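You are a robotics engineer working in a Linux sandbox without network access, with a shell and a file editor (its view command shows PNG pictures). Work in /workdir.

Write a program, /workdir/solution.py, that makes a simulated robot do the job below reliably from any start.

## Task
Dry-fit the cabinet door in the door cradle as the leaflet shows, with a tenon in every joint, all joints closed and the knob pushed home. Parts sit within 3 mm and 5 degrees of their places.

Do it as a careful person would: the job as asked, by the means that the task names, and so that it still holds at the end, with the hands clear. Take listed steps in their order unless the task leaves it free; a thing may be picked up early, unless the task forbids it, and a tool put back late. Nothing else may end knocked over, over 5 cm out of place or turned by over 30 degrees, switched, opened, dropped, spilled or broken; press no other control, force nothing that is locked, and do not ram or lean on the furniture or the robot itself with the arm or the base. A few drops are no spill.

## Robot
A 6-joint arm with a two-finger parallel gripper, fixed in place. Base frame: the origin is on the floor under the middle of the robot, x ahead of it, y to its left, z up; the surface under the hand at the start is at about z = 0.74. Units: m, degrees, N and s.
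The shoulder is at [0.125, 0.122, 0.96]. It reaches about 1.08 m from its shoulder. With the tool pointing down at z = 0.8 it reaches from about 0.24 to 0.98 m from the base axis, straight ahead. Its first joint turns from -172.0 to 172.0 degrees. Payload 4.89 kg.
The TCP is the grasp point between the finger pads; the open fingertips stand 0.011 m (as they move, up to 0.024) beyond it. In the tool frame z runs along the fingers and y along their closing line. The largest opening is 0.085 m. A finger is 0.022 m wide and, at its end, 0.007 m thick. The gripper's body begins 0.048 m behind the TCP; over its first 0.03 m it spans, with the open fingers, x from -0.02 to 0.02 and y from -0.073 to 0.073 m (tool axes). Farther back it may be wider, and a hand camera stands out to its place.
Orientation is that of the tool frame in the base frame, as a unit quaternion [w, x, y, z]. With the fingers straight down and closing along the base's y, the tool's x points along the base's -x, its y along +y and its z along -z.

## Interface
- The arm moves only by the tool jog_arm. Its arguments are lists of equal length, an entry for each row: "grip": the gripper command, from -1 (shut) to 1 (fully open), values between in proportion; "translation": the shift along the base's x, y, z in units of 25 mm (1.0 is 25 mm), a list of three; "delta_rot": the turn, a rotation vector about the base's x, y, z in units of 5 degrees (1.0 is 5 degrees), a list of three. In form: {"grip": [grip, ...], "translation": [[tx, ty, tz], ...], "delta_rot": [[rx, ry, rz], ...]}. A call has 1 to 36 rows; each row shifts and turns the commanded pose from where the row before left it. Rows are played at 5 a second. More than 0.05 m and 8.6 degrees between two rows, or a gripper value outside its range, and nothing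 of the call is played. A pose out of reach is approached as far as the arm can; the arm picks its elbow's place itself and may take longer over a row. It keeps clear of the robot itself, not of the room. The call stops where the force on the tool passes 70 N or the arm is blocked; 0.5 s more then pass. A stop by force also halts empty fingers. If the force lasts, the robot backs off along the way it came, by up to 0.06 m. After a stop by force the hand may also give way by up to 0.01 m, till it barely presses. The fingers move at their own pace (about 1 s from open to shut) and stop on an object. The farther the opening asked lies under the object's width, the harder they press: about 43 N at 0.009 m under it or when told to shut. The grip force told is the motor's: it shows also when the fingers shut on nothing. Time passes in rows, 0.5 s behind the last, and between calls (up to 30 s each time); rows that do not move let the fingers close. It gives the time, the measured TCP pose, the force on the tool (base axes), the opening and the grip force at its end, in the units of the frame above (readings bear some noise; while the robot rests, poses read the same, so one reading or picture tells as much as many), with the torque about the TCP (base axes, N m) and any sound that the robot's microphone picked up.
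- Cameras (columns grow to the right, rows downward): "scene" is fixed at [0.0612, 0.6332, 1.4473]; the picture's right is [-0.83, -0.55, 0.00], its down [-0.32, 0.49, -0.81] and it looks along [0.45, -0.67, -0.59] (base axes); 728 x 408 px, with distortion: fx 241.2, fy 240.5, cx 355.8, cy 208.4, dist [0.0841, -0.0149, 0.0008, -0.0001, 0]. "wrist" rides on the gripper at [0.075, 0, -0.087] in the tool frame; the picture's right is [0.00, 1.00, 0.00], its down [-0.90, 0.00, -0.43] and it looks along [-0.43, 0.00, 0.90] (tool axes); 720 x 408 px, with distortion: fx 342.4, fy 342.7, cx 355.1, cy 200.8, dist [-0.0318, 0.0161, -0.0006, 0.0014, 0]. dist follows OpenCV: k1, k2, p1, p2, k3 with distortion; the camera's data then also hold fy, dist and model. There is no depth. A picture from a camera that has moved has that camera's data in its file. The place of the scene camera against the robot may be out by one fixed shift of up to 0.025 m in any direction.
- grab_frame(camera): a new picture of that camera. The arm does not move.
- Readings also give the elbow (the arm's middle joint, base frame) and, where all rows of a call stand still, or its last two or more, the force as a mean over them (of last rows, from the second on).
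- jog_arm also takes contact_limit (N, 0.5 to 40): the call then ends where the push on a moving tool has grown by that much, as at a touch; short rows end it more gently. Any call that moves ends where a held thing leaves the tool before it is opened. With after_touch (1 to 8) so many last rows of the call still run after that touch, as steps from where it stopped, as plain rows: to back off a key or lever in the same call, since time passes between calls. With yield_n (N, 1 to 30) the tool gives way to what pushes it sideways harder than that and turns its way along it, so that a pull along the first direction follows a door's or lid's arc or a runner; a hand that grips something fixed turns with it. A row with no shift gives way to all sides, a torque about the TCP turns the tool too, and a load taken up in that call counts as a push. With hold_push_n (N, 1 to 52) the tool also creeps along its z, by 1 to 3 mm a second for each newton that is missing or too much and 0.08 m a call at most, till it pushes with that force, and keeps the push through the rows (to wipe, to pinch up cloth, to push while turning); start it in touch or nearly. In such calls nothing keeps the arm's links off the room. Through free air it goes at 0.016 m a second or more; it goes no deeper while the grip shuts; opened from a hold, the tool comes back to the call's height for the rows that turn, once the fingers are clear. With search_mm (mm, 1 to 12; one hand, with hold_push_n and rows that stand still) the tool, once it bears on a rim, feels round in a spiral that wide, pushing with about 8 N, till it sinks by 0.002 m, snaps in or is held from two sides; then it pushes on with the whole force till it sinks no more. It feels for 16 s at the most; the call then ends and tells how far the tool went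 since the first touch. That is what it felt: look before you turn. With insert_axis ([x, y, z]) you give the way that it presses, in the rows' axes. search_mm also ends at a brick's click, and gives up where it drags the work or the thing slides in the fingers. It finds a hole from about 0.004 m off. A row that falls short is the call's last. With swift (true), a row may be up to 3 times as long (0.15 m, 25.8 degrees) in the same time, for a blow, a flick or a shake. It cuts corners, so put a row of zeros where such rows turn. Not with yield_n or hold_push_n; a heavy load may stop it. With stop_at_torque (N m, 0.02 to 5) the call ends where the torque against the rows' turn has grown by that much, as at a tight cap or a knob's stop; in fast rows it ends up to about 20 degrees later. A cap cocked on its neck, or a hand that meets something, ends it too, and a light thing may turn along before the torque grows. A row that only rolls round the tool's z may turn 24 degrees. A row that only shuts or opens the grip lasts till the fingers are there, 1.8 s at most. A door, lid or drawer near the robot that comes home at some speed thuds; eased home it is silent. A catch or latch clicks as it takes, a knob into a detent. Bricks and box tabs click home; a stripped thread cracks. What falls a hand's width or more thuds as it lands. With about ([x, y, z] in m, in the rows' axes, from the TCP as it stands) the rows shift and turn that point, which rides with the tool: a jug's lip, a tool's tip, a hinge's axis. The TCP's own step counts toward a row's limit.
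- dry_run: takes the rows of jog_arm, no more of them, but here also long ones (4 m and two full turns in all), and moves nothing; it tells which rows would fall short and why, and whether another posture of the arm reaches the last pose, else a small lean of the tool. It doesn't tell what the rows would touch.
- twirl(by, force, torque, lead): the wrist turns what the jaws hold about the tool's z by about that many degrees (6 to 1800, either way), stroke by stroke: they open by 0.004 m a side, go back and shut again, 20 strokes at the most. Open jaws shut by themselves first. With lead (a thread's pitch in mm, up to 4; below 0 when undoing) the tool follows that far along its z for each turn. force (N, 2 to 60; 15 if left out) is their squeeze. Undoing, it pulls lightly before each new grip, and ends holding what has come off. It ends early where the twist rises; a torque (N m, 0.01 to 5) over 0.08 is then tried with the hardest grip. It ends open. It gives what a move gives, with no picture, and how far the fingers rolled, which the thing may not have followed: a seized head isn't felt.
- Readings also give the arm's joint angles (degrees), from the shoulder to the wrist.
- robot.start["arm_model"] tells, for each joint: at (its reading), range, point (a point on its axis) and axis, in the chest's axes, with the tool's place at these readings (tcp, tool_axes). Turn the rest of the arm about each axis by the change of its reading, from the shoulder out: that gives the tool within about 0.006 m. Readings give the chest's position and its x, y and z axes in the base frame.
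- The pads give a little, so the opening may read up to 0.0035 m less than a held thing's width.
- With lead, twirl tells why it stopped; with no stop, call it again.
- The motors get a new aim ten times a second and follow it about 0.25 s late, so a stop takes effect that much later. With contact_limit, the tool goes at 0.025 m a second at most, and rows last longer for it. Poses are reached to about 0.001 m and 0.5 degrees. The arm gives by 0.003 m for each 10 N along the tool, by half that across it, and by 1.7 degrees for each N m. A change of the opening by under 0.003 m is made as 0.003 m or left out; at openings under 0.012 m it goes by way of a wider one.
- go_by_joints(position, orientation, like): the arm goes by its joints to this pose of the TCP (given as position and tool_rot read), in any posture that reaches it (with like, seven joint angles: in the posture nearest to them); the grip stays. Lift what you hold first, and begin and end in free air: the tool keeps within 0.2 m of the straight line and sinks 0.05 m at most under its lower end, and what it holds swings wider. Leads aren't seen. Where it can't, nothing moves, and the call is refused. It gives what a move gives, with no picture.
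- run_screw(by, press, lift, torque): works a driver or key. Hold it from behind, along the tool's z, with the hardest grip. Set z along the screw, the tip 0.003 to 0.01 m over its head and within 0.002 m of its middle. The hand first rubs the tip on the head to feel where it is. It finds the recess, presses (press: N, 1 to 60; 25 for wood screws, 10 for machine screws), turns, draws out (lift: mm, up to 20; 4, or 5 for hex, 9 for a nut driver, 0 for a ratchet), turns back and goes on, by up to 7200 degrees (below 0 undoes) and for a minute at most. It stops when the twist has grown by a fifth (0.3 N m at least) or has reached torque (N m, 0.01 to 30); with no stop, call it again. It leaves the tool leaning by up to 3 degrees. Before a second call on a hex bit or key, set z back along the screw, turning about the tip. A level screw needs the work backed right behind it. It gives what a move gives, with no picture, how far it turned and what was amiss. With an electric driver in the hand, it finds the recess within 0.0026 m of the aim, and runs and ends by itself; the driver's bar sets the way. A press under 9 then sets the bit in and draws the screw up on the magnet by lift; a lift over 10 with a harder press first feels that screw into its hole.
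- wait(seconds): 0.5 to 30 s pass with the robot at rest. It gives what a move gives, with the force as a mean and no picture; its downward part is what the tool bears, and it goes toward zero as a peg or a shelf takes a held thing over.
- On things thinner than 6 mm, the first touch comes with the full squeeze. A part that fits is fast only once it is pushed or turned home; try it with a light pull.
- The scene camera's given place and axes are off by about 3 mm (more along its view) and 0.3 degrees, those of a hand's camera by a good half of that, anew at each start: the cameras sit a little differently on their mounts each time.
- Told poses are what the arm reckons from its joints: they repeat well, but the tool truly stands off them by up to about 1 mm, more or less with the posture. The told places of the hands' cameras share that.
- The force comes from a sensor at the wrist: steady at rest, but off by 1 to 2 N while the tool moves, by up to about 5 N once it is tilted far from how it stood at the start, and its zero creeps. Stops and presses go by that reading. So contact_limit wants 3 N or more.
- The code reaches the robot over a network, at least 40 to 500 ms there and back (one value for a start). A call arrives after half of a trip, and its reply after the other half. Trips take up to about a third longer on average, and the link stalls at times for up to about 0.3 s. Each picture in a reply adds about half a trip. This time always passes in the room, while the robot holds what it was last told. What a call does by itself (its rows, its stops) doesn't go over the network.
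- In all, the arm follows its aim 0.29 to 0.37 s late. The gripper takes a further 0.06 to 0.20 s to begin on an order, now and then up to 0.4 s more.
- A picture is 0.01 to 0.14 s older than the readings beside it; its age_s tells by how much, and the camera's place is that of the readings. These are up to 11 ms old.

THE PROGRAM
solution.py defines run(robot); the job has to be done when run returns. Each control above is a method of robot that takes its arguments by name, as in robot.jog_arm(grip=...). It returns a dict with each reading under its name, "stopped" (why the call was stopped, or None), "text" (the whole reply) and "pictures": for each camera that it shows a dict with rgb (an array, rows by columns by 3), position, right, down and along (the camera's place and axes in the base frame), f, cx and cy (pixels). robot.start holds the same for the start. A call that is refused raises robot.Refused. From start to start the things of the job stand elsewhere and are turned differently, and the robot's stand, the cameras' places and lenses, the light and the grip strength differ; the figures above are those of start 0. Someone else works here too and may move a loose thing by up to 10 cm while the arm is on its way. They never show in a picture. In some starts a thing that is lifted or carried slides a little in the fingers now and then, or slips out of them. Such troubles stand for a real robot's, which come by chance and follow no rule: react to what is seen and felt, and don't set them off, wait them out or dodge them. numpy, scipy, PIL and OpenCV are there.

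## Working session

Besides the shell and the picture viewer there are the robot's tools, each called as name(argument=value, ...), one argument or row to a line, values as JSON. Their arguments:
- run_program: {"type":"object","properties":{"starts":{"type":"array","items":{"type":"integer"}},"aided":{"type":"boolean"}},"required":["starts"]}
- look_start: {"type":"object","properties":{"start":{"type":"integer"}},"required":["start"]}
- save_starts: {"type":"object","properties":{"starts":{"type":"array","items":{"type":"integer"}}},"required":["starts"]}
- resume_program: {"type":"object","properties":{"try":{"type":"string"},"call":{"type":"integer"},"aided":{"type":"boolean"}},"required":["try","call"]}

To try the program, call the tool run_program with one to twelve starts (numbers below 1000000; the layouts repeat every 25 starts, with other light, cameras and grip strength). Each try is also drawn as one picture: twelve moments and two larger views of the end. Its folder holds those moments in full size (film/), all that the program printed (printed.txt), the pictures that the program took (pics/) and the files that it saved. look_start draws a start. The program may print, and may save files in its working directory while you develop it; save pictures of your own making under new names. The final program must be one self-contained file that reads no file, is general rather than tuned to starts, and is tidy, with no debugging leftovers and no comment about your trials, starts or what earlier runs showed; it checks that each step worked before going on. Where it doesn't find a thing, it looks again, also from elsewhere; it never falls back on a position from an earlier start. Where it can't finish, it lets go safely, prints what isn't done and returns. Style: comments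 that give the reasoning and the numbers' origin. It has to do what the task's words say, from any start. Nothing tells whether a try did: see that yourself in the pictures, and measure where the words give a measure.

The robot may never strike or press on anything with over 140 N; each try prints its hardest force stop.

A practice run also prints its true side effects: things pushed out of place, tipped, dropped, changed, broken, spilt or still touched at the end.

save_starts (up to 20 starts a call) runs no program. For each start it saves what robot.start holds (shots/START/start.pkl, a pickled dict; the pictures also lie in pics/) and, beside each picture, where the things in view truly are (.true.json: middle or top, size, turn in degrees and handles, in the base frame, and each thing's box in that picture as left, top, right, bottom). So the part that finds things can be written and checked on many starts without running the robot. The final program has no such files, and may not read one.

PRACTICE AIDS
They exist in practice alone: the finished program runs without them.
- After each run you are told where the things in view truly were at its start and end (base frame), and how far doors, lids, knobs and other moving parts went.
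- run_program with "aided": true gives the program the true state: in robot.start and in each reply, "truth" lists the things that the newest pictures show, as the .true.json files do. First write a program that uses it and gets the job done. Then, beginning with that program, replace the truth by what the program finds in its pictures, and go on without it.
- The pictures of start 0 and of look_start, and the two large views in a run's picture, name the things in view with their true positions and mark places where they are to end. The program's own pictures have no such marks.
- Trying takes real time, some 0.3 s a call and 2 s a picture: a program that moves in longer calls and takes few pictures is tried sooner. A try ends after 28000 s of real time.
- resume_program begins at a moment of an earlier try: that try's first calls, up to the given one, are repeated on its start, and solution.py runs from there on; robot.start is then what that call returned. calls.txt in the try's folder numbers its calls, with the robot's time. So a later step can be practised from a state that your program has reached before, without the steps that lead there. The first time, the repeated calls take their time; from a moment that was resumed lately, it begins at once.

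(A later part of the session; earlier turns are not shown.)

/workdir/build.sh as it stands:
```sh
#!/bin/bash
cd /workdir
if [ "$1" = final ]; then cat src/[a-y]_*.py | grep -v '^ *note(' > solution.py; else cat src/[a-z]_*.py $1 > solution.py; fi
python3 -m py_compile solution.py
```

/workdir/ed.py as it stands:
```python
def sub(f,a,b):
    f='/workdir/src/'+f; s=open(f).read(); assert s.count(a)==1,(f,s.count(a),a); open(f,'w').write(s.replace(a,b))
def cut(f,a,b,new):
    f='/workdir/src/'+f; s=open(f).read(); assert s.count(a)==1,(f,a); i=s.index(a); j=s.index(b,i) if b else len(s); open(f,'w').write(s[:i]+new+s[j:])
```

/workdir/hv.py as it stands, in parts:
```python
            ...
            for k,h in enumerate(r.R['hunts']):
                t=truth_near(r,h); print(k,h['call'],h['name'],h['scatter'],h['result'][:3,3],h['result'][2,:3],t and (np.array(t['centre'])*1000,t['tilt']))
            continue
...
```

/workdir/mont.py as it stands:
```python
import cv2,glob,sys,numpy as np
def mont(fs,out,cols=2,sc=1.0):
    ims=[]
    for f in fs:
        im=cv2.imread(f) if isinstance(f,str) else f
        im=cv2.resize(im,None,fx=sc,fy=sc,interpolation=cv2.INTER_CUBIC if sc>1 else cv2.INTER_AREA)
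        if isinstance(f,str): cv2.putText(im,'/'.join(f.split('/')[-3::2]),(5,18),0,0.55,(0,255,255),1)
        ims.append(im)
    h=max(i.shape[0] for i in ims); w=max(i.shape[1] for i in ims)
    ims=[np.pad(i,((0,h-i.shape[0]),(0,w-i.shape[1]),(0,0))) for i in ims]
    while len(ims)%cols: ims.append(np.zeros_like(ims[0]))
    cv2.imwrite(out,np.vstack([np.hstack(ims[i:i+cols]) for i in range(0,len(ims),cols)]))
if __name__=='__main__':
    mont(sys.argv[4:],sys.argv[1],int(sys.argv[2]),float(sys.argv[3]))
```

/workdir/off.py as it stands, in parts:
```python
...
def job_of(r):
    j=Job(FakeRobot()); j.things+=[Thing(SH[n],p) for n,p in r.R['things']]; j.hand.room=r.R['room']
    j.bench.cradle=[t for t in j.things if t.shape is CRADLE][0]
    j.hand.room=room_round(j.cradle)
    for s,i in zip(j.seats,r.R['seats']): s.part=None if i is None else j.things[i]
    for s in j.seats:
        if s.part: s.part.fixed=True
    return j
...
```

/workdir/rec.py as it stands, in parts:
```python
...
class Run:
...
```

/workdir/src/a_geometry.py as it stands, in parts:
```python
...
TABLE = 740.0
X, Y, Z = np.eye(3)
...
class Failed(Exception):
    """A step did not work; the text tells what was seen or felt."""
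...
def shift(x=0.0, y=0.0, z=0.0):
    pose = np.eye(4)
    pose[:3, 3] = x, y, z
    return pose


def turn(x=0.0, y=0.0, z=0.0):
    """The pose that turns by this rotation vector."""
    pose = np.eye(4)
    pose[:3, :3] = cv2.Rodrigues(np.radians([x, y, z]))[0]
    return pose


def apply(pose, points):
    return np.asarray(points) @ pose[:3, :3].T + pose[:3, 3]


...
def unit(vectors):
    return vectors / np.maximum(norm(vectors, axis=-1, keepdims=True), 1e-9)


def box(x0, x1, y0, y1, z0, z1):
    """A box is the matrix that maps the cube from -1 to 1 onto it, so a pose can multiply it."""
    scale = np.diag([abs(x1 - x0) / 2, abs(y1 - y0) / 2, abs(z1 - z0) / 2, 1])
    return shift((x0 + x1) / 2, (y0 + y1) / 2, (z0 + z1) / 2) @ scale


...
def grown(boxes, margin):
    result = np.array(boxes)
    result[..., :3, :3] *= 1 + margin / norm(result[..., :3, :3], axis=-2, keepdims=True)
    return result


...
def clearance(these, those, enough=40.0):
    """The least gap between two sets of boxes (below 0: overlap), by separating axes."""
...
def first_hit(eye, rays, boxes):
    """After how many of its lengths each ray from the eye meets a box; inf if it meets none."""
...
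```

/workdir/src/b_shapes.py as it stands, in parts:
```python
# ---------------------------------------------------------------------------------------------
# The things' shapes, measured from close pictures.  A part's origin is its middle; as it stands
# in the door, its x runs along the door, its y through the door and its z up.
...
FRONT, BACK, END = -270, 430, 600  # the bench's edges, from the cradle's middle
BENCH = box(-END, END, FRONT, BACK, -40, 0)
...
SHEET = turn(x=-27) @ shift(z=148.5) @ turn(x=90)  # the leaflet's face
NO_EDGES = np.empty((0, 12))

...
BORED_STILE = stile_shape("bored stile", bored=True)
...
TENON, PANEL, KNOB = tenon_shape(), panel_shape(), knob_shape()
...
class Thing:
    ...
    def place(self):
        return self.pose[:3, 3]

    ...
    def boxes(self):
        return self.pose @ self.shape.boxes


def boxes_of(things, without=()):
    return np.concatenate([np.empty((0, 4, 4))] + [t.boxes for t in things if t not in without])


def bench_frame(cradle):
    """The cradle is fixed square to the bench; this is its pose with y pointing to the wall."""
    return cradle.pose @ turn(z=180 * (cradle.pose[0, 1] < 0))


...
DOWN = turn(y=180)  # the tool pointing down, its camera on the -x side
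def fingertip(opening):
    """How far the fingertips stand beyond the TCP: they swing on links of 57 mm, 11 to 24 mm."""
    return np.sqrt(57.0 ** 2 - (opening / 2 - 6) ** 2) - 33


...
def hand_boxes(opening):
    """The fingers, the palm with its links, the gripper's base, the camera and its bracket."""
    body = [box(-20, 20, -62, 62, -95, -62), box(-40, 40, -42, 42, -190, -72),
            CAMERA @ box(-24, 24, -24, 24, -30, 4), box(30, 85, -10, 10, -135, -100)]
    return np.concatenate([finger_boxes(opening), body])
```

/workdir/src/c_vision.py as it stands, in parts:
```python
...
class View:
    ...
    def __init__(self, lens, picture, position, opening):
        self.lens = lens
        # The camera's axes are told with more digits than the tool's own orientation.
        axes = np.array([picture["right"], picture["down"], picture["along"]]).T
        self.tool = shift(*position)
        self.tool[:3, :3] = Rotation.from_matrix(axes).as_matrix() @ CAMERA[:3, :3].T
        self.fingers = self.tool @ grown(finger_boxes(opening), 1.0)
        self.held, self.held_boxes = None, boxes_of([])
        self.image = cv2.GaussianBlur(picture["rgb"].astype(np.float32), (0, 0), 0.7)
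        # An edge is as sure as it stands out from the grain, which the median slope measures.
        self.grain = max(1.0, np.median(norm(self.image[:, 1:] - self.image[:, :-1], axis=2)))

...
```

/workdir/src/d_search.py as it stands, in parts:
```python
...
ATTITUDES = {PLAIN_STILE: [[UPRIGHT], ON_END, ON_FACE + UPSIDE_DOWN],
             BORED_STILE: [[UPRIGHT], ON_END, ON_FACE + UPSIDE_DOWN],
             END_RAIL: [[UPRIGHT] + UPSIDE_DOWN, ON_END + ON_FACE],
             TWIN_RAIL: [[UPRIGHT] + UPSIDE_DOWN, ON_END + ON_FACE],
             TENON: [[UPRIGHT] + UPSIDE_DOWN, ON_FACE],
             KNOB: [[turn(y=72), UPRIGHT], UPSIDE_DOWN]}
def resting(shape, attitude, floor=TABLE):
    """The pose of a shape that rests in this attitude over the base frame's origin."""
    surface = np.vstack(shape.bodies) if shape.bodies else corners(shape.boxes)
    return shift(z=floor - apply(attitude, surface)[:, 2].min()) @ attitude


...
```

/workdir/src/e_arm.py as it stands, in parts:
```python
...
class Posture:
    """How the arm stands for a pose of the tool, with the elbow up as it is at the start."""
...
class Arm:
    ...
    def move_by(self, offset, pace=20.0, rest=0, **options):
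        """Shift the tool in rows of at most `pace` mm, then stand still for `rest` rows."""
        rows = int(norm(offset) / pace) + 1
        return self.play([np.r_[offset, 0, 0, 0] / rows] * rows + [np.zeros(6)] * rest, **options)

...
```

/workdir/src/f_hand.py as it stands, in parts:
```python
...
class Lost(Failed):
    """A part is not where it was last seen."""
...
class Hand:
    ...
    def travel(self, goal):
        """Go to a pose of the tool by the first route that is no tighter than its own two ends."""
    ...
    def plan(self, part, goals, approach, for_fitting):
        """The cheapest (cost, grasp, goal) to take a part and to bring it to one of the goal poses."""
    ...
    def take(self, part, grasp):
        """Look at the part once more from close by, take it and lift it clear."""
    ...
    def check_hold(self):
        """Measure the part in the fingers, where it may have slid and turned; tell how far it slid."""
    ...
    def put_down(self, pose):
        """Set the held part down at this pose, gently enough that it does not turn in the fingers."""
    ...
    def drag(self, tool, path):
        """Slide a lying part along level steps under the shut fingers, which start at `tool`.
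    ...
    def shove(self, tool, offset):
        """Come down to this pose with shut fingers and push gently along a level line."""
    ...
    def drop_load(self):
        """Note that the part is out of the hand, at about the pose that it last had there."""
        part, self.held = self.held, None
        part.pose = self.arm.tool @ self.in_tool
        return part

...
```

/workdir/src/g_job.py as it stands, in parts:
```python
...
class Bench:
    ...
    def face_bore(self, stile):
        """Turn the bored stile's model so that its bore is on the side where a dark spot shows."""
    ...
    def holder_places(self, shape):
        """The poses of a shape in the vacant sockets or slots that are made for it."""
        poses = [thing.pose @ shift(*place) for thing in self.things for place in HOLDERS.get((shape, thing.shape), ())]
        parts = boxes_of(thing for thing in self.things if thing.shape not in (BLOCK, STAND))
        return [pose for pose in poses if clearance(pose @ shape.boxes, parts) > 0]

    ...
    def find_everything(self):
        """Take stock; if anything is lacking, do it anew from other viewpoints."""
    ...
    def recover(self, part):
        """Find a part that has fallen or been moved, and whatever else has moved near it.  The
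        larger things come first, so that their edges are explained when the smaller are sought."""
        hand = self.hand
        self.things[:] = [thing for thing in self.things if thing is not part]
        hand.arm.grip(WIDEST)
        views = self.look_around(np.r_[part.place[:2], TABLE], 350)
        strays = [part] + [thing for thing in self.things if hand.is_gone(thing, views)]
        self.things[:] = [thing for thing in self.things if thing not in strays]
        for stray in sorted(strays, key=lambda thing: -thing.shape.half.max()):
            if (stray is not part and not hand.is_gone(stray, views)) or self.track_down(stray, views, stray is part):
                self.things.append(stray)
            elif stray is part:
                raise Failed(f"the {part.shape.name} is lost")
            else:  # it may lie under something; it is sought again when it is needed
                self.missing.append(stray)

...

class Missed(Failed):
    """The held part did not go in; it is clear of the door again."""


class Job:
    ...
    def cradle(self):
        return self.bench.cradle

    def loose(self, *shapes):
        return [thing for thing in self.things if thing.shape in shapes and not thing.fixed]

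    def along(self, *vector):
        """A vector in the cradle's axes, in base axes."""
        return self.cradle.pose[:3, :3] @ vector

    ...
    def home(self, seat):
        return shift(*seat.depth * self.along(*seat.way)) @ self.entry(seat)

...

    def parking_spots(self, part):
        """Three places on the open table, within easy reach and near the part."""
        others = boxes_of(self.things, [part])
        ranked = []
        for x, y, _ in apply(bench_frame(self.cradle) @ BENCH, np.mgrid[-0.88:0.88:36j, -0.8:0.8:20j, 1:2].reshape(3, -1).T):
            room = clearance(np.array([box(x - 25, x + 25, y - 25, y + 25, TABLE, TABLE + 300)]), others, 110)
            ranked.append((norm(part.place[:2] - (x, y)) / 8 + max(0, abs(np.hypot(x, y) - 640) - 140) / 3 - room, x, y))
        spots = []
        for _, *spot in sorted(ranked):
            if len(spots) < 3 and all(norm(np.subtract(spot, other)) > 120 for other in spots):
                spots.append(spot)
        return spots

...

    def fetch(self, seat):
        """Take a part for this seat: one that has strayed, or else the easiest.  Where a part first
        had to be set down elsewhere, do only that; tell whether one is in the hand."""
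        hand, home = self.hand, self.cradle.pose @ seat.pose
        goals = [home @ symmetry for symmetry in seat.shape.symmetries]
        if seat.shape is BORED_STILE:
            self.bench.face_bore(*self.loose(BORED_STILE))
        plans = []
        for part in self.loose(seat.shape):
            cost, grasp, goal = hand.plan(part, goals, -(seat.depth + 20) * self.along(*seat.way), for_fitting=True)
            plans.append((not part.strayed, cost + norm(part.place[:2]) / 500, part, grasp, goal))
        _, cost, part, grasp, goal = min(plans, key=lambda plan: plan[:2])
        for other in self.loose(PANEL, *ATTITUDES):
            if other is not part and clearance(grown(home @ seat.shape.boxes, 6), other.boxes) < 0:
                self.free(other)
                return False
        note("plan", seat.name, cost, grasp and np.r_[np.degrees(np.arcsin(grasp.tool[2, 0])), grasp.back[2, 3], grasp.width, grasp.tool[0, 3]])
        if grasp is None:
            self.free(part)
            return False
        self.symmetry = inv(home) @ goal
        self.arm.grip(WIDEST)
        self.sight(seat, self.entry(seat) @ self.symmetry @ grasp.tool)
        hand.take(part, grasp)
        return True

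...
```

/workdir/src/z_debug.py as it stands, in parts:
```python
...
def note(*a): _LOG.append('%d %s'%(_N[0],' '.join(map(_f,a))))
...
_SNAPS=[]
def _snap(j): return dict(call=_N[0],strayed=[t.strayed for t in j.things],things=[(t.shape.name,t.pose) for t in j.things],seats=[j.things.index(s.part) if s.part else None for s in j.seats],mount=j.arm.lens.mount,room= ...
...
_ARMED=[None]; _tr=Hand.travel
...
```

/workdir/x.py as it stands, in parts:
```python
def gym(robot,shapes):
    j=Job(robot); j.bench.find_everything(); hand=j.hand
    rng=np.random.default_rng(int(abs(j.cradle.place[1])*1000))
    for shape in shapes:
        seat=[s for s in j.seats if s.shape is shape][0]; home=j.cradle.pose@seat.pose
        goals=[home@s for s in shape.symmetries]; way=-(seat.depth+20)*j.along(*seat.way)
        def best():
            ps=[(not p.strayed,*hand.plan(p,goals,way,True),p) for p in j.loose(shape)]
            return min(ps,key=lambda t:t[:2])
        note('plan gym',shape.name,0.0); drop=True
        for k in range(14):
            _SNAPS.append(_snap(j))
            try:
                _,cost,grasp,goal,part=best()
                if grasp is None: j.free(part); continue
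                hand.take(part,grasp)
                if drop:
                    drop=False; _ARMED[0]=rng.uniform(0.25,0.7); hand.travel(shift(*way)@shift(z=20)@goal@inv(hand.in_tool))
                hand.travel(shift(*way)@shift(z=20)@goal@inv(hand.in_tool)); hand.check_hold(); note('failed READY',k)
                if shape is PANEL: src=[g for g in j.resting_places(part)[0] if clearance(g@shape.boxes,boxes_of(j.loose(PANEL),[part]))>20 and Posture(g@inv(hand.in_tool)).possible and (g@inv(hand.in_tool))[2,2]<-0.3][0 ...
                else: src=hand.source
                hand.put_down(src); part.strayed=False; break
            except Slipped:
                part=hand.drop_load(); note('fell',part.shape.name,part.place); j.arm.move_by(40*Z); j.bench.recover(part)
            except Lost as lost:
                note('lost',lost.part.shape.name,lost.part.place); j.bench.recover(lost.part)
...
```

```bash
cd /workdir; cat > /tmp/e1.py <<'EOF'
import sys; sys.path.insert(0,'/workdir')
from ed import *
cut('g_job.py','    def parking_spots(self, part):','    def fetch(self, seat):','''    def parking_spots(self, part, others):
        """Three places on the open table, within easy reach and near the part."""
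        ranked = []
        for x, y, _ in apply(bench_frame(self.cradle) @ BENCH, np.mgrid[-0.88:0.88:36j, -0.8:0.8:20j, 1:2].reshape(3, -1).T):
            room = clearance(np.array([box(x - 25, x + 25, y - 25, y + 25, TABLE, TABLE + 300)]), others, 110)
            ranked.append((norm(part.place[:2] - (x, y)) / 8 + max(0, abs(np.hypot(x, y) - 640) - 140) / 3 - room, x, y))
        spots = []
        for _, *spot in sorted(ranked):
            if len(spots) < 3 and all(norm(np.subtract(spot, other)) > 120 for other in spots):
                spots.append(spot)
        return spots

    def resting_places(self, part, avoid):
        """Lists of poses in which a part can be set down, the more useful lists first."""
        if part.shape is PANEL:
            return [[pose @ way for pose in self.bench.holder_places(PANEL) for way in PANEL.symmetries]]
        others = np.concatenate([boxes_of(self.things, [part]), avoid])
        spots = self.parking_spots(part, others)
        lists = [[shift(*spot) @ turn(z=yaw) @ resting(part.shape, attitude)
                  for spot in spots for yaw in range(0, 360, 30) for attitude in attitudes]
                 for attitudes in ATTITUDES[part.shape]]
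        return [[pose for pose in poses if clearance(pose @ part.shape.boxes, others) > 20] for poses in lists]

    def restage(self, part, avoid=NO_BOXES):
        """Set a part down in the open, upright or else one turn of the hand nearer to upright;
        tell whether it could be reached."""
        for goals in filter(None, self.resting_places(part, avoid)):
            cost, grasp, goal = self.hand.plan(part, goals, 40 * Z, for_fitting=False)
            if grasp:
                note("park", part.shape.name, cost, goal[:3, 3], goal[2, :3])
                self.hand.take(part, grasp)
                self.hand.put_down(goal)
                return True
        return False

    def way_out(self, part, tool, movable):
        """The shifts, one after the other, by which a lying part is dragged into the open, or None.
        A panel that lies on the bench goes to its front edge, where it is to overhang.  The way
        leads through `movable` parts only if it must."""
        hand, others, bench = self.hand, boxes_of(self.things, [part]), bench_frame(self.cradle)
        walls = boxes_of(self.things, [part, *movable])
        walls = walls[[not part.rests_on(wall[None]) for wall in walls]]
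        obstacles, soft = hand.obstacles([part, *movable]), boxes_of(movable)
        to_edge = part.shape is PANEL and part.place[2] < TABLE + 5
        # It may sink to the bench on the way.
        column = np.concatenate([shift(z=z) @ part.boxes for z in (0, TABLE + part.shape.half.min() - part.place[2])])
        both = np.concatenate([column, tool @ hand_boxes(0)])
        start, least = apply(inv(bench), part.place), min(clearance(column, walls) - 1, 5)
        queue, done = [(0, [(0, 0)])], set()
        while queue:
            cost, path = heapq.heappop(queue)
            x, y = path[-1]
            if (x, y) in done or abs(start[0] + x) > END - 85:
                continue
            done.add((x, y))
            move = shift(*bench[:3, :2] @ (x, y))
            gap = min(clearance(move @ column, walls) - least, hand.gap([move @ tool], hand_boxes(0), obstacles) - 2)
            if gap < 0:
                continue
            # With its middle 18 mm inside the edge the panel is safe from falling.  Right in front
            # of the robot there is no room for the arm to come at it from outside.
            inside = start[1] + y - FRONT - 18
            arrived = inside < 5 and norm((move @ part.pose)[:2, 3]) > 450 if to_edge else inside > 40
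            if arrived and clearance(move @ column, others, 60) > 45:
                return np.array([*path, (x, y - inside * to_edge)]) @ bench[:3, :2].T
            crowding = clearance(move @ both, soft)
            toll = 1 + max(0, 20 - min(gap, crowding)) / 5 + 20 * (crowding < 2)
            for dx, dy in itertools.product((-10, 0, 10), repeat=2):
                if inside + dy > -5:
                    heapq.heappush(queue, (cost + toll * np.hypot(dx, dy), path + [(x + dx, y + dy)]))
        return None

    def drag_out(self, part):
        """Drag a lying part to where it can be taken, or first clear its way; tell whether either worked."""
        sky = part.place + 500 * Z
        top = sky - Z * first_hit(sky, -Z[None], part.boxes)
        movable = [other for other in self.loose(*ATTITUDES) if other is not part and not part.rests_on(other.boxes)]
        for lean, yaw in itertools.product((0, 20, 35), YAWS):
            # Leaning, the fingers bear on the rim of their ends, 11 mm off their axis.
            tool = shift(*top) @ turn(z=yaw) @ turn(y=lean) @ DOWN @ shift(11 * (lean > 0), 0, -fingertip(0))
            if (path := self.way_out(part, tool, movable)) is None:
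                continue
            both = np.concatenate([part.boxes, tool @ hand_boxes(0)])
            swept = np.concatenate([shift(*offset) @ both for offset in path])
            in_way = [other for other in movable
                      if clearance(swept, other.boxes) < min(2, clearance(part.boxes, other.boxes) - 1)]
            if not in_way:
                note("drag", part.shape.name, lean, yaw, len(path), path[-1])
                self.hand.drag(tool, np.diff(path, axis=0))
                part.pose = shift(*path[-1]) @ part.pose
                self.bench.recover(part)
                return True
            if any(self.restage(other, grown(swept, 30)) for other in in_way):
                return True
        return False

    def shove_out(self, part):
        """Push a leaning part sideways off what it leans on; tell whether there was a way."""
        hand, level = self.hand, unit(np.cross(part.pose[:3, 1], Z))
        half = abs(level @ part.pose[:3, :3]) @ part.shape.half
        length = min(2 * half, 90) + 30
        ways = sorted((level, -level), key=lambda way: -clearance(
            shift(*length * way) @ part.boxes, boxes_of(self.things, [part])))
        for way, rise, yaw in itertools.product(ways, (-8, 4), YAWS):
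            tool = shift(*part.place - (half + 20) * way + rise * Z) @ turn(z=yaw) @ DOWN @ shift(z=-fingertip(0))
            tools = [shift(*along * way) @ tool for along in np.linspace(0, length + 10, 8)]
            if (hand.gap(tools, hand_boxes(0), hand.obstacles([part])) > 2
                    and clearance(tool @ hand_boxes(0), part.boxes) > 3):
                note("drag", "shove", part.shape.name, yaw, length * way)
                hand.shove(tool, (length + 10) * way)
                part.pose = shift(*0.7 * length * way) @ part.pose
                self.bench.recover(part)
                return True
        return False

    def free(self, part):
        """Do one thing that makes a part easier to take, or gets it out of the way."""
        # On a slope of over 25 degrees the fingertips would slide off it.
        lies = abs(part.pose[2, :3]).max() > 0.9
        if self.restage(part) or (part.strayed and (self.drag_out if lies else self.shove_out)(part)):
            return
        gaps = {other: clearance(other.boxes, part.boxes, 100) for other in self.loose(*ATTITUDES) if other is not part}
        if not any(self.restage(other, grown(part.boxes, 90)) for other in sorted(gaps, key=gaps.get) if gaps[other] < 100):
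            raise Failed(f"the {part.shape.name} cannot be reached")

''')
sub('g_job.py','''        if seat.shape is BORED_STILE:
            self.bench.face_bore(*self.loose(BORED_STILE))
''','''        if not self.loose(seat.shape):
            raise Lost(next(part for part in self.bench.missing if part.shape is seat.shape))
        if seat.shape is BORED_STILE:
            self.bench.face_bore(*self.loose(BORED_STILE))
''')
sub('g_job.py','''        self.things[:] = [thing for thing in self.things if thing is not part]
        hand.arm.grip''','''        self.things[:] = [thing for thing in self.things if thing is not part]
        self.missing = [thing for thing in self.missing if thing is not part]
        hand.arm.grip''')
sub('g_job.py','''class Missed(Failed):''','''YAWS = sorted(range(-150, 181, 30), key=abs)  # of the hand, the easiest first


class Missed(Failed):''')
sub('b_shapes.py','''        return self.pose @ self.shape.boxes


def boxes_of(things, without=()):
    return np.concatenate([np.empty((0, 4, 4))] + ''','''        return self.pose @ self.shape.boxes

    def rests_on(self, boxes):
        return clearance(shift(z=-3) @ grown(self.boxes, -1), boxes) < 0


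def boxes_of(things, without=()):
    return np.concatenate([NO_BOXES] + ''')
sub('b_shapes.py','NO_EDGES = np.empty((0, 12))','NO_EDGES, NO_BOXES = np.empty((0, 12)), np.empty((0, 4, 4))')
sub('c_vision.py','None, boxes_of([])','None, NO_BOXES')
EOF
python3 /tmp/e1.py
cat > gym.py <<'EOF'


def gym(robot,shapes,j=None,drop0=True,lo=0.1,hi=0.55):
    if j is None: j=Job(robot); j.bench.find_everything()
    hand=j.hand
    rng=np.random.default_rng(int(abs(j.cradle.place[1])*1000+1000*robot.start['pictures']['wrist']['f'])%2**31)
    for n,shape in enumerate(shapes):
        seat=[s for s in j.seats if s.shape is shape][0]; home=j.cradle.pose@seat.pose
        goals=[home@s for s in shape.symmetries]; way=-(seat.depth+20)*j.along(*seat.way)
        def best():
            ps=[(not p.strayed,*hand.plan(p,goals,way,True),p) for p in j.loose(shape)]
            return min(ps,key=lambda t:t[:2])
        note('plan gym',shape.name,0.0); drop=drop0 or n>0
        for k in range(14):
            _SNAPS.append(_snap(j))
            try:
                _,cost,grasp,goal,part=best()
                if grasp is None: j.free(part); continue
                hand.take(part,grasp)
                if drop:
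                    drop=False; _ARMED[0]=rng.uniform(lo,hi); hand.travel(shift(*way)@shift(z=20)@goal@inv(hand.in_tool))
                hand.travel(shift(*way)@shift(z=20)@goal@inv(hand.in_tool)); hand.check_hold(); note('failed READY',k)
                if shape is PANEL: src=[g for g in j.resting_places(part,NO_BOXES)[0] if Posture(g@inv(hand.in_tool)).possible and (g@inv(hand.in_tool))[2,2]<-0.3][0]
                else: src=hand.source
                hand.put_down(src); part.strayed=False; break
            except Slipped:
                part=hand.drop_load(); note('fell',part.shape.name,part.place); j.arm.move_by(40*Z); j.bench.recover(part)
            except Lost as lost:
                note('lost',lost.part.shape.name,lost.part.place); j.bench.recover(lost.part)
        else: note('failed GIVEUP'); return
EOF
sed -i "s/print(k,h\['call'\],h\['name'\],h\['scatter'\],h\['result'\]\[:3,3\],h\['result'\]\[2,:3\]/print(k,h['call'],h['name'],h['scatter'],*((h['result'][:3,3],h['result'][2,:3]) if h['result'] is not None else ['None'])/" hv.py
ls runs | tail -15; grep -n "park\|drag\|fell\|found\|lost\|plan" runs/035_start27/log.txt | head -30; python3 logs.py 035
```

```text
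031_start50
031_start52
031_start53
031_start54
031_start56
031_start58
031_start59
031_start61
032_start58
033_start25
034_start58
035_start26
035_start27
035_start32
035_start34
14:102 plan gym panel 0.00
17:120 fell panel [860.60 191.99 970.16]
20:154 found panel [859.72 250.49 810.22] [-0.00 0.00 1.00] 0.77
29:186 plan gym panel 0.00
30:193 lost panel [863.89 250.36 809.45]
33:227 found panel [864.23 250.05 809.90] [-0.00 -0.08 -1.00] 0.83
37:245 fell panel [856.86 189.11 970.48]
40:280 found panel [892.09 250.99 816.54] [0.05 0.55 -0.83] 0.65
41:280 drag panel 0 0 18 [-20.04 160.00 0.00]
44:323 found panel [897.95 252.43 819.19] [-0.00 -0.55 -0.83] 0.53
45:323 park twin-grooved rail 0.40 [659.87 -487.19 795.00] [0.00 0.00 1.00]
52:352 park end rail 0.41 [659.66 448.12 795.00] [0.00 0.00 1.00]
60:381 park plain stile 1.15 [718.71 -34.60 762.50] [0.00 0.00 1.00]
68:421 park plain stile 1.16 [718.71 -34.60 762.50] [0.00 0.00 1.00]
75:458 park plain stile 1.16 [718.71 -34.60 762.50] [0.00 0.00 1.00]
84:498 park plain stile 1.16 [718.71 -34.60 762.50] [0.00 0.00 1.00]
91:535 park plain stile 1.15 [718.71 -34.60 762.50] [0.00 0.00 1.00]
98:571 park plain stile 1.16 [718.71 -34.60 762.50] [0.00 0.00 1.00]
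106:610 park plain stile 1.15 [718.71 -34.60 762.50] [0.00 0.00 1.00]
114:648 park plain stile 1.15 [718.71 -34.60 762.50] [0.00 0.00 1.00]
122:689 park plain stile 1.15 [718.71 -34.60 762.50] [0.00 0.00 1.00]
26 |gp <fell@118> <found 684,129,823 up 0.0 0.0 -1.0 s0.50 @150> H(-1,17,0) <failed READY 1@170> h|gp <lost@190> <found 682,128,810 up 0.0 0.1 -1.0 s0.72 @222> <fell@241> <found 687,23,775 up 0.4 -0.9 -0.2 s0.62 @279> <found 715,130,782 up -0.1 1.0 -0.2 s0.29 @301> <found 711,138,773 up -0.1 1.0 -0.0 s0.27 @362> <found 713,125,774 up 0.0 -1.0 -0.0 s0.30 @389> EXC travel:1189 < _travel:2158 < look_at:1236 < look_around:1607 < track_down:1633 < recover:1..ound:1607 < track_down:1633 < recover:1621 Failed('the arm was stopped on its way (None)')
27 |gp <fell@120> <found 860,250,810 up -0.0 0.0 1.0 s0.77 @154> h <failed READY 1@174> h|gp <lost@193> <found 864,250,810 up -0.0 -0.1 -1.0 s0.83 @227> <fell@245> <found 892,251,817 up 0.1 0.6 -0.8 s0.65 @280> <drag panel 0 0 18 [-20.04 160.00 0.00]@280> <found 898,252,819 up -0.0 -0.6 -0.8 s0.53 @323> <park c0 up 0 0 1> h <park c0 up 0 0 1> h <park c1 up 0 0 1> h <park c1 up 0 0 1> h <park c1 up 0 0 1> h <park c1 up 0 0 1> H(0,20,-0) <park c1 up 0 0 1> h <park c1 up 0 0 1> h <park c1 up 0 0 1> h <park c1 up 0 0 1> h <park c1 up 0 0 1> h
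32 |gp <fell@120> <found 744,13,751 up 0.1 -1.0 0.0 s0.55 @155> <found 785,142,750 up -0.0 -1.0 -0.0 s0.70 @178> <park c12 up 0 0 1> H(-1,0,0) <park c1 up 0 0 1> h <park c1 up 0 0 1> h <park c1 up 0 0 1> h <park c1 up 0 0 1> h <park c1 up 0 0 1> h <park c1 up 0 0 1> h <park c1 up 0 0 1> h <park c1 up 0 0 1> h <park c1 up 0 0 1> h <park c1 up 0 0 1> H(1,20,-0) <park c1 up 0 0 1> h <park c1 up 0 0 1> h|gp <park c1 up 0 0 1> h <park c1 up 0 0 1> h <park c1 up 0 0 1> h <park c1 up 0 0 1> h <park c1 up 0 0 1> h <park c1 up 0 0 1> h <park c1 up 0 0 1> h <park c1 up 0 0 1> h <park c1 up 0 0 1> h <park c1 up 0 0 1> h <park c1 up 0 0 1> h <park c1 up 0 0 1> h <park c1 up 0 0 1> h <park c1 up 0 0 1> h
34 |gp SLIP@118 <fell@118> <found 770,299,825 up 0.0 0.0 1.0 s0.50 @152> H(-0,15,0) <failed READY 1@172> h|gp <fell@205> <found 801,292,765 up 0.2 1.0 0.2 s0.61 @242> <found 847,168,750 up 0.0 1.0 0.0 s0.74 @265> <drag panel 0 -60 13 [120.04 29.86 0.00]@265> <found 860,308,756 up 0.1 1.0 0.1 s0.57 @313> <drag panel 0 0 7 [60.01 9.93 0.00]@313> <found 895,317,743 up -0.0 1.0 0.0 s0.73 @362> <drag panel 0 0 48 [-437.35 190.52 0.00]@362> <found 463,503,743 up 0.0 1.0 0.0 s0.76 @411> H(-3,15,-0) <failed READY 4@433> H(3,1,2)
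```

```bash
cd /workdir; cat off.py; cat dev.py | head -60; cat cmp.py | head -40; cat sv.py
```

```text
from rec import *
class FakeRobot:
    Refused=Exception
    def __init__(s):
        s.start=pickle.load(open('/workdir/shots/0/start.pkl','rb'))
def job_of(r):
    j=Job(FakeRobot()); j.things+=[Thing(SH[n],p) for n,p in r.R['things']]; j.hand.room=r.R['room']
    j.bench.cradle=[t for t in j.things if t.shape is CRADLE][0]
    j.hand.room=room_round(j.cradle)
    for s,i in zip(j.seats,r.R['seats']): s.part=None if i is None else j.things[i]
    for s in j.seats:
        if s.part: s.part.fixed=True
    return j
def set_tool(j,p,opening=85):
    q=Rotation.from_matrix(p[:3,:3]).as_quat(); j.arm.reading=dict(j.arm.reading,position=p[:3,3]/1000,tool_rot=[q[3],*q[:3]],grip_width=opening/1000)
import pickle,glob,cv2,numpy as np,sys,time
def load(files=None):
    g={}
    src=''.join(open(f).read() for f in sorted(glob.glob('/workdir/src/[a-y]_*.py')))
    exec(compile(src,'solution_src','exec'),g); open('/tmp/solution_src','w').write(src); return g
globals().update({k:v for k,v in load().items() if not k.startswith('__')})
from mont import mont
def old_views(run):
    S=pickle.load(open(f'/workdir/runs/{run}/shots.pkl','rb')); S=[s for s in S if s['pic']['rgb'].shape[1]==720]; lens=Lens(S[0]['pic']); V=[]
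    for s in S:
        v=View(lens,s['pic'],np.array(s['last']['position'])*1000,s['last']['grip_width']*1000); v.rgb=s['pic']['rgb']; v.truth=s['rd'].get('truth'); v.tag=s['tag']; V.append(v)
    return V
def draw(v,things,only=None,sc=2,crop=None,fingers=False,gamma=0.75,dots=True):
    im=cv2.resize(v.rgb[...,::-1],None,fx=sc,fy=sc,interpolation=cv2.INTER_CUBIC); im=(255*(im/255.)**gamma).astype(np.uint8)
    for t in (things if only is None else only) if dots else []:
        tr=Tracks(v,t,things,2)
        if not tr.count: continue
        o,s=tr.nearest(2)
        for u,q in zip(tr.pixels,s*np.exp(-0.5*(o/0.8)**2)): cv2.circle(im,tuple(((u+.5)*sc-.5).round().astype(int)),1,(0,255,0) if q>0.4 else (0,0,255),-1)
    if fingers:
        for b in v.fingers: cv2.polylines(im,[cv2.convexHull((v.project(corners(b))*sc).astype(np.int32))],True,(255,255,0),1)
    if crop is not None:
        u=v.project(np.array([crop[0]],float))[0]; w,h=crop[1:]; x=int(np.clip(u[0]-w/2,0,720-w)*sc); y=int(np.clip(u[1]-h/2,0,408-h)*sc); im=im[y:y+int(h*sc),x:x+int(w*sc)]
    return im
def ps(p):
    r=rotation_between(turn(z=heading(p)),p)
    return '(%.2f %.2f %.2f yaw %.2f tilt %.2f %.2f)'%(*p[:3,3],heading(p),r[0],r[1])
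np.set_printoptions(precision=2,suppress=True,linewidth=150)
from rec import *
import sys
NM={'tenon':'beech tenon','end rail':'door end rail','plain stile':'plain door stile','bored stile':'bored door stile','panel':'walnut door panel','knob':'walnut door knob','twin-grooved rail':'twin-grooved rail'}
def true_of(r,k):
    e=r.rec[k]; ts=[t for t in (r.R['truth'][e['views'][-1]] or []) if t['name']==NM.get(e['name'])]
    if not ts: return None
    c=np.array([t['centre'] for t in ts])*1000
    return c[norm(c-e['after'][:3,3],axis=1).argmin()]
if __name__=='__main__':
  for d in sorted(glob.glob(f'runs/{sys.argv[1]}_start*')):
    r=Run(os.path.basename(d))
    ks=[k for k,e in enumerate(r.rec) if e['by']=='check_hold']
    for k in ks[::2]:
        t=true_of(r,k)
        if t is None: continue
        e,f=r.rec[k],r.rec[k+1]
        print(d[-2:],k,e['name'][:7],'prior',e['before'][:3,3]-t,'tight %.2f'%e['score'],e['after'][:3,3]-t,'loose %.2f'%f['score'],f['after'][:3,3]-t)
# show views with the model at a snapshot: python3 sv.py RUN call [n]
from rec import *
import sys
r=Run(sys.argv[1]); ims=[]
for call in map(int,sys.argv[2].split(',')):
    S=[s for s in r.R['snaps'] if s['call']>=call]; S=S[0] if S else r.R
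    T=[Thing(SH[n],p) for n,p in S['things']]; st=[t for t,f in zip(T,S.get('strayed',[])) if f]
    ids=[i for i,v in enumerate(r.R['views']) if v['call']<=call][-5:]
    for i in ids[1::3]:
        v=r.view(i); im=draw(v,T,st,sc=1); cv2.putText(im,f'c{call} v{i}',(4,16),0,0.55,(0,255,255),1); ims.append(im)
mont(ims,'pics/m1.png',2,1)
```

```bash
cd /workdir; cat > fr.py <<'EOF'
from off import *
import sys
def job_at(r,call):
    S=[s for s in r.R['snaps'] if s['call']==call][0]; R=r.R; r.R=dict(R,**S); j=job_of(r); r.R=R
    for t,f in zip(j.things,S['strayed']): t.strayed=f
    return j
def mock(j):
    j.hand.take=lambda p,g: (print(' take',p.shape.name,p.place),setattr(j,'_p',p))
    j.hand.put_down=lambda g: (print(' put',g[:3,3]),setattr(j._p,'pose',g))
    j.hand.drag=lambda t,p: print(' drag',t[:3,3],t[:3,2],len(p),p.sum(0))
    j.hand.shove=lambda t,o: print(' shove',t[:3,3],o)
    j.bench.recover=lambda p: (_ for _ in ()).throw(StopIteration())
if __name__=='__main__':
  for a in sys.argv[1:]:
    name,call=a.split(':'); j=job_at(Run(name),int(call)); mock(j)
    for part in [t for t in j.things if t.strayed and t.shape is PANEL]:
        print(a,part.place,part.pose[2,:3])
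        for k in range(5):
            t=time.time()
            try: j.free(part)
            except Failed as e: print(e); break
            except Exception as e:
                if 'StopIteration' in repr(e): break
                raise
            finally: print('  t',time.time()-t)
EOF
python3 fr.py 035_start27:323 035_start27:280 035_start32:178 035_start34:265 035_start34:362
```

```text
035_start27:323 [897.95 252.43 819.19] [-0.   -0.55 -0.83]
  t 0.3212296962738037Traceback (most recent call last):
  File "/workdir/fr.py", line 20, in <module>
    try: j.free(part)
         ~~~~~~^^^^^^
  File "solution_src", line 1926, in free
  File "solution_src", line 1926, in <genexpr>
  File "solution_src", line 1833, in restage
NameError: name 'note' is not defined. Did you mean: 'None'?
```

```bash
cd /workdir; sed -i "s/    g={}$/    g={'note':lambda *a:None}/" dev.py; cat > /tmp/d.py <<'EOF'
import sys; sys.path.insert(0,'/workdir')
from fr import *
r=Run('035_start27'); j=job_at(r,323)
for t in j.things: print(t.shape.name,ps(t.pose))
part=[t for t in j.things if t.strayed and t.shape is PANEL][0]; hand=j.hand
level=unit(np.cross(part.pose[:3, 1], Z)); half = abs(level @ part.pose[:3, :3]) @ part.shape.half; length=120
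print(level,half)
for way in (level,-level):
  for yaw in YAWS:
    tool = shift(*part.place - (half + 20) * way -8 * Z) @ turn(z=yaw) @ DOWN @ shift(z=-fingertip(0))
    tools = [shift(*along * way) @ tool for along in np.linspace(0, length + 10, 8)]
    print(way,yaw,[round(hand.gap([t], hand_boxes(0), hand.obstacles([part]))) if hand.gap([t], hand_boxes(0), hand.obstacles([part]))>-999 else None for t in tools], clearance(tool @ hand_boxes(0), part.boxes))
EOF
python3 /tmp/d.py; python3 sv.py 035_start27 323
```

```text
leaflet (1030.63 -30.24 740.00 yaw -88.95 tilt 0.00 0.00)
cradle (859.77 -49.66 740.00 yaw -89.99 tilt 0.00 0.00)
tenon block (828.59 -334.27 752.00 yaw -111.59 tilt 0.00 0.00)
stand (799.72 250.31 752.00 yaw -89.96 tilt 0.00 0.00)
tenon (817.04 -295.09 772.00 yaw -111.65 tilt 0.00 0.00)
tenon (793.40 -354.70 772.00 yaw -111.59 tilt 0.00 0.00)
tenon (868.14 -315.28 772.00 yaw -111.41 tilt 0.00 0.00)
tenon (844.55 -374.83 772.00 yaw -111.78 tilt 0.00 0.00)
tenon (919.42 -335.60 772.00 yaw -111.39 tilt 0.00 0.00)
tenon (895.83 -395.24 772.00 yaw -111.58 tilt 0.00 0.00)
panel (920.08 250.50 810.00 yaw -90.07 tilt 0.00 0.00)
plain stile (748.96 -58.42 762.50 yaw 90.37 tilt 0.00 0.00)
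bored stile (650.38 15.80 762.50 yaw 82.78 tilt 0.00 0.00)
twin-grooved rail (754.01 151.94 795.00 yaw 167.07 tilt 0.00 0.00)
end rail (616.93 214.38 795.00 yaw -19.74 tilt 0.00 0.00)
end rail (739.77 378.71 795.00 yaw 167.10 tilt 0.00 0.00)
knob (651.73 -285.40 760.00 yaw 82.86 tilt 0.00 0.00)
panel (897.95 252.43 819.19 yaw 89.89 tilt -0.33 -146.42)
[-0. -1.  0.] 47.669625500101105
[-0. -1.  0.] 0 [5, -1, -1, -1, -1, -1, -1, -1] 1.2852221971606275
[-0. -1.  0.] -30 [7, -2, -6, -11, -11, -11, -11, -11] 3.4488719664110654
[-0. -1.  0.] 30 [-11, -11, -11, -11, -11, -9, -6, 3] -6.429119039016918
[-0. -1.  0.] -60 [9, -4, -16, -17, -17, -17, -17, -12] 5.394793009684463
[-0. -1.  0.] 60 [-5, -17, -17, -17, -17, -17, -9, 1] -7.3163347813437625
[-0. -1.  0.] -90 [4, -10, -13, -13, -13, -13, -13, -1] 2.4903856865656477
[-0. -1.  0.] 90 [4, -10, -13, -13, -13, -13, -13, -1] 2.490385686565644
[-0. -1.  0.] -120 [-5, -17, -17, -17, -17, -17, -9, 1] -7.316334781343773
[-0. -1.  0.] 120 [9, -4, -16, -17, -17, -17, -17, -12] 5.394793009684477
[-0. -1.  0.] -150 [-11, -11, -11, -11, -11, -9, -6, 3] -6.429119039016911
[-0. -1.  0.] 150 [7, -2, -6, -11, -11, -11, -11, -11] 3.4488719664110725
[-0. -1.  0.] 180 [5, None, None, None, None, None, None, None] 1.2852221971606275
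[ 0.  1. -0.] 0 [3, -1, -1, -1, -1, -1, -1, 2] 1.434765600957765
[ 0.  1. -0.] -30 [-11, -11, -11, -11, -11, -8, -4, 5] -6.300716126069723
[ 0.  1. -0.] 30 [6, -3, -7, -11, -11, -11, -11, -11] 3.5824309039988123
[ 0.  1. -0.] -60 [-8, -17, -17, -17, -17, -16, -6, 4] -7.177788583635948
[ 0.  1. -0.] 60 [5, -5, -16, -17, -17, -17, -17, -9] 5.51762706188768
[ 0.  1. -0.] -90 [4, -13, -13, -13, -13, -13, -13, 3] 2.6055539059910746
[ 0.  1. -0.] 90 [4, -13, -13, -13, -13, -13, -13, 3] 2.6055539059910755
[ 0.  1. -0.] -120 [5, -5, -16, -17, -17, -17, -17, -9] 5.517627061887637
[ 0.  1. -0.] 120 [-8, -17, -17, -17, -17, -16, -6, 4] -7.177788583635948
[ 0.  1. -0.] -150 [6, -3, -7, -11, -11, -11, -11, -11] 3.5824309039988194
[ 0.  1. -0.] 150 [-11, -11, -11, -11, -11, -8, -4, 5] -6.300716126069737
[ 0.  1. -0.] 180 [None, None, None, None, None, None, None, None] 1.434765600957765
```

View /workdir/pics/m1.png

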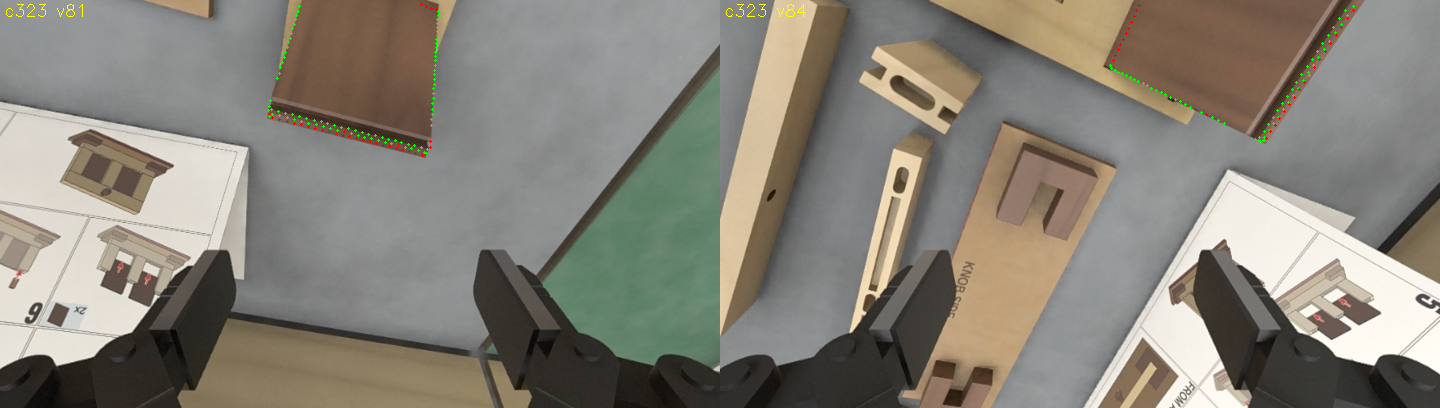

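```bash
cd /workdir; cat > /tmp/d.py <<'EOF'
import sys; sys.path.insert(0,'/workdir')
from fr import *
r=Run('035_start27')
for i in (70,72,81,84):
    print(i,r.R['views'][i]['call'],[(np.array(t['centre'])*1000,t.get('tilt'),t.get('turn')) for t in r.R['truth'][i] or [] if 'panel' in t['name']])
print(r.R['truth'][84][0])
EOF
python3 /tmp/d.py; python3 hv.py 035_start27:; sed -n 36,46p runs/035_start27/log.txt
```

```text
70 268 [(array([891., 251., 815.]), 33, None), (array([924., 251., 810.]), 5, None)]
72 274 [(array([891., 251., 815.]), 33, None), (array([924., 251., 810.]), 5, None)]
81 313 [(array([894., 252., 813.]), 32, None), (array([927., 252., 810.]), 5, None)]
84 323 [(array([894., 252., 813.]), 32, None), (array([927., 252., 810.]), 5, None)]
{'name': 'plain door stile', 'centre': [0.749, -0.058, 0.762], 'size': [0.3, 0.02, 0.045], 'yaw': -90.0, 'tilt': 0, 'foot_top_z': [0.74, 0.785]}
0 139 panel 80 [859.6  250.26 825.61] [ 0.01 -0.01  1.  ] (array([860., 250., 810.]), 0)
1 154 panel 15.75 [859.56 250.38 808.94] [ 0. -0.  1.] (array([860., 250., 810.]), 0)
2 211 panel 80 [864.03 250.02 808.  ] [-0.   -0.08 -1.  ] (array([864., 250., 810.]), 5)
3 227 panel 15.75 [864.07 249.92 808.36] [-0.   -0.08 -1.  ] (array([864., 250., 810.]), 5)
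4 265 panel 80 [894.43 250.47 819.4 ] [ 0.03  0.58 -0.82] (array([891., 251., 815.]), 33)
5 280 panel 15.75 [894.65 250.54 819.2 ] [ 0.02  0.58 -0.81] (array([891., 251., 815.]), 33)
6 307 panel 80 [925.84 252.8  809.71] [ 0.   -0.09 -1.  ] (array([927., 252., 810.]), 5)
7 323 panel 15.75 [897.97 252.35 819.  ] [-0.   -0.57 -0.82] (array([927., 252., 810.]), 5)
245 TEXT injected 0.29
245 fell panel [856.86 189.11 970.48]
265 guess [894.43 250.47 819.40] [0.03 0.58 -0.82]
280 make_out [196.12 -170.41]
280 found panel [892.09 250.99 816.54] [0.05 0.55 -0.83] 0.65
280 drag panel 0 0 18 [-20.04 160.00 0.00]
307 guess [925.84 252.80 809.71] [0.00 -0.09 -1.00]
323 make_out [164.11 -175.33]
323 found panel [897.95 252.43 819.19] [-0.00 -0.55 -0.83] 0.53
323 park twin-grooved rail 0.40 [659.87 -487.19 795.00] [0.00 0.00 1.00]
338 grip 19.80 20.00 [-0.32 -0.12 0.45]
```

```bash
cd /workdir; cat > /tmp/e1.py <<'EOF'
import sys; sys.path.insert(0,'/workdir')
from ed import *
cut('g_job.py','    def shove_out(self, part):','    def free(self, part):','''    def shove_out(self, part):
        """Push a leaning part sideways off what it leans on; tell whether there was a way."""
        hand, level = self.hand, unit(np.cross(part.pose[:3, 1], Z))
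        uphill = np.cross(level, part.pose[:3, 1])
        half, half_slope = abs(np.array([level, uphill]) @ part.pose[:3, :3]) @ part.shape.half
        length, others = min(2 * half, 90) + 40, boxes_of(self.things, [part])
        ways = sorted((level, -level), key=lambda way: -clearance(shift(*length * way) @ part.boxes, others))
        # Most of the friction is at its foot, so it turns least when pushed under its middle.
        for way, share, lean, yaw in itertools.product(ways, (-0.4, 0, 0.3), (25, 0), YAWS):
            tip = part.place - (half + 20) * way + share * half_slope * uphill - 4 * Z
            tool = shift(*tip) @ turn(*lean * np.cross(way, Z)) @ turn(z=yaw) @ DOWN @ shift(z=-fingertip(0))
            tools = [shift(*along * way) @ tool for along in np.linspace(0, length, 8)]
            if (hand.gap(tools, hand_boxes(0), hand.obstacles([part])) > 2
                    and clearance(tool @ hand_boxes(0), part.boxes) > 4):
                note("drag", "shove", part.shape.name, share, lean, yaw, length * way)
                hand.shove(tool, length * way)
                part.pose = shift(*0.6 * length * way) @ part.pose
                self.bench.recover(part)
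                return True
        return False

''')
EOF
python3 /tmp/e1.py; python3 fr.py 035_start27:323 035_start27:280 035_start32:178 035_start34:265 035_start34:362
```

```text
035_start27:323 [897.95 252.43 819.19] [-0.   -0.55 -0.83]
 take twin-grooved rail [754.01 151.94 795.  ]
 put [ 659.87 -487.19  795.  ]
  t 0.4504523277282715
the panel cannot be reached
  t 0.22432303428649902
035_start27:280 [892.09 250.99 816.54] [ 0.05  0.55 -0.83]
 shove [876.06 180.54 814.75] [  3.18 129.96  -0.  ]
  t 0.025882244110107422
035_start32:178 [744.37  13.31 751.48] [ 0.14 -0.99  0.02]
 take bored stile [ 449.29 -214.04  762.5 ]
 put [665.66 428.35 762.5 ]
  t 1.7580835819244385
 take knob [650.52 -70.15 772.  ]
 put [ 459.43 -627.67  760.  ]
  t 1.2237892150878906
 drag [744.37  13.31 778.2 ] [ 0.  0. -1.] 40 [-249.98 -310.02    0.  ]
  t 0.5924370288848877
035_start34:265 [801.16 292.01 765.04] [0.21 0.96 0.2 ]
 drag [801.16 292.01 791.86] [ 0. -0. -1.] 14 [120.04  29.86   0.  ]
  t 0.0649881362915039
035_start34:362 [895.24 317.3  742.84] [-0.  1.  0.]
 drag [895.24 317.3  769.53] [ 0.  0. -1.] 48 [-437.35  190.52    0.  ]
  t 0.43249964714050293
```

```bash
cd /workdir; cat > /tmp/e1.py <<'EOF'
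import sys; sys.path.insert(0,'/workdir')
from ed import *
sub('g_job.py','''        for way, share, lean, yaw in itertools.product(ways, (-0.4, 0, 0.3), (25, 0), YAWS):
            tip = part.place - (half + 20) * way + share * half_slope * uphill - 4 * Z
            tool = shift(*tip) @ turn(*lean * np.cross(way, Z)) @ turn(z=yaw) @ DOWN @ shift(z=-fingertip(0))
''','''        for way, share, lean, yaw in itertools.product(ways, (-0.4, 0, 0.3), (0, 25), YAWS):
            tip = part.place - (half + 20) * way + share * half_slope * uphill - 4 * Z
            leaning = turn(*np.cross(20 * way + lean * unit(tip * (1, 1, 0)), Z))  # the fingertips lead
            tool = shift(*tip) @ leaning @ turn(z=yaw) @ DOWN @ shift(z=-fingertip(0))
''')
EOF
python3 /tmp/e1.py; python3 fr.py 035_start27:323 035_start27:280; cat gym.py > x.py; echo 'def experiment(robot): gym(robot,[PANEL],restore(robot,"035_start27",280),False)' >> x.py; ./build.sh x.py
```

```text
035_start27:323 [897.95 252.43 819.19] [-0.   -0.55 -0.83]
 shove [874.45 175.06 813.86] [  0.45 130.    -0.  ]
  t 0.02859020233154297
035_start27:280 [892.09 250.99 816.54] [ 0.05  0.55 -0.83]
 shove [875.86 172.44 813.32] [  3.18 129.96  -0.  ]
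  t 0.005052089691162109
```

resume_program(
  try="035_start27",
  call=280,
  aided=true,
)

```text
start 27: the program ran to its end; ended at 1868 s after 790 calls; force stops 0; side effects: none; picture: runs/036_start27/film.png
truly, at the start (base frame, m): plain door stile middle [0.749, -0.058, 0.762], turned -90.0 degrees; bored door stile middle [0.651, 0.016, 0.762], turned 83.0 degrees; door end rail middle [0.74, 0.379, 0.795], turned 167.0 degrees; beech tenon middle [0.817, -0.295, 0.772], turned -112.0 degrees; beech tenon middle [0.845, -0.375, 0.772], turned -112.0 degrees; twin-grooved rail middle [0.754, 0.152, 0.795], turned 167.0 degrees; beech tenon middle [0.794, -0.355, 0.772], turned -112.0 degrees; beech tenon middle [0.92, -0.336, 0.772], turned -112.0 degrees; door end rail middle [0.617, 0.214, 0.795], turned -20.0 degrees; beech tenon middle [0.868, -0.315, 0.772], turned -112.0 degrees; beech tenon middle [0.896, -0.395, 0.772], turned -112.0 degrees; walnut door panel middle [0.86, 0.25, 0.81], turned -90.0 degrees; walnut door panel middle [0.92, 0.25, 0.81], turned -90.0 degrees; walnut door knob middle [0.652, -0.285, 0.76], turned 52.0 degrees; rail stand middle [0.8, 0.25, 0.752], turned -90.0 degrees
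truly, at the end (base frame, m): plain door stile middle [0.749, -0.058, 0.762], turned -90.0 degrees; bored door stile middle [0.651, 0.016, 0.762], turned 83.0 degrees; door end rail middle [0.661, 0.413, 0.795], turned -103.0 degrees; beech tenon middle [0.817, -0.295, 0.772], turned -112.0 degrees; beech tenon middle [0.845, -0.375, 0.772], turned -112.0 degrees; twin-grooved rail middle [0.754, 0.152, 0.795], turned 167.0 degrees; beech tenon middle [0.794, -0.355, 0.772], turned -112.0 degrees; beech tenon middle [0.92, -0.336, 0.772], turned -112.0 degrees; door end rail middle [0.617, 0.214, 0.795], turned -20.0 degrees; beech tenon middle [0.868, -0.315, 0.772], turned -112.0 degrees; beech tenon middle [0.896, -0.395, 0.772], turned -112.0 degrees; walnut door panel middle [0.739, 0.472, 0.814], turned -3.0 degrees; walnut door panel middle [0.74, 0.507, 0.81], turned -3.0 degrees; walnut door knob middle [0.652, -0.285, 0.76], turned 52.0 degrees; rail stand middle [0.735, 0.383, 0.752], turned -3.0 degrees
cpu 233 MB 354 seats 0
```

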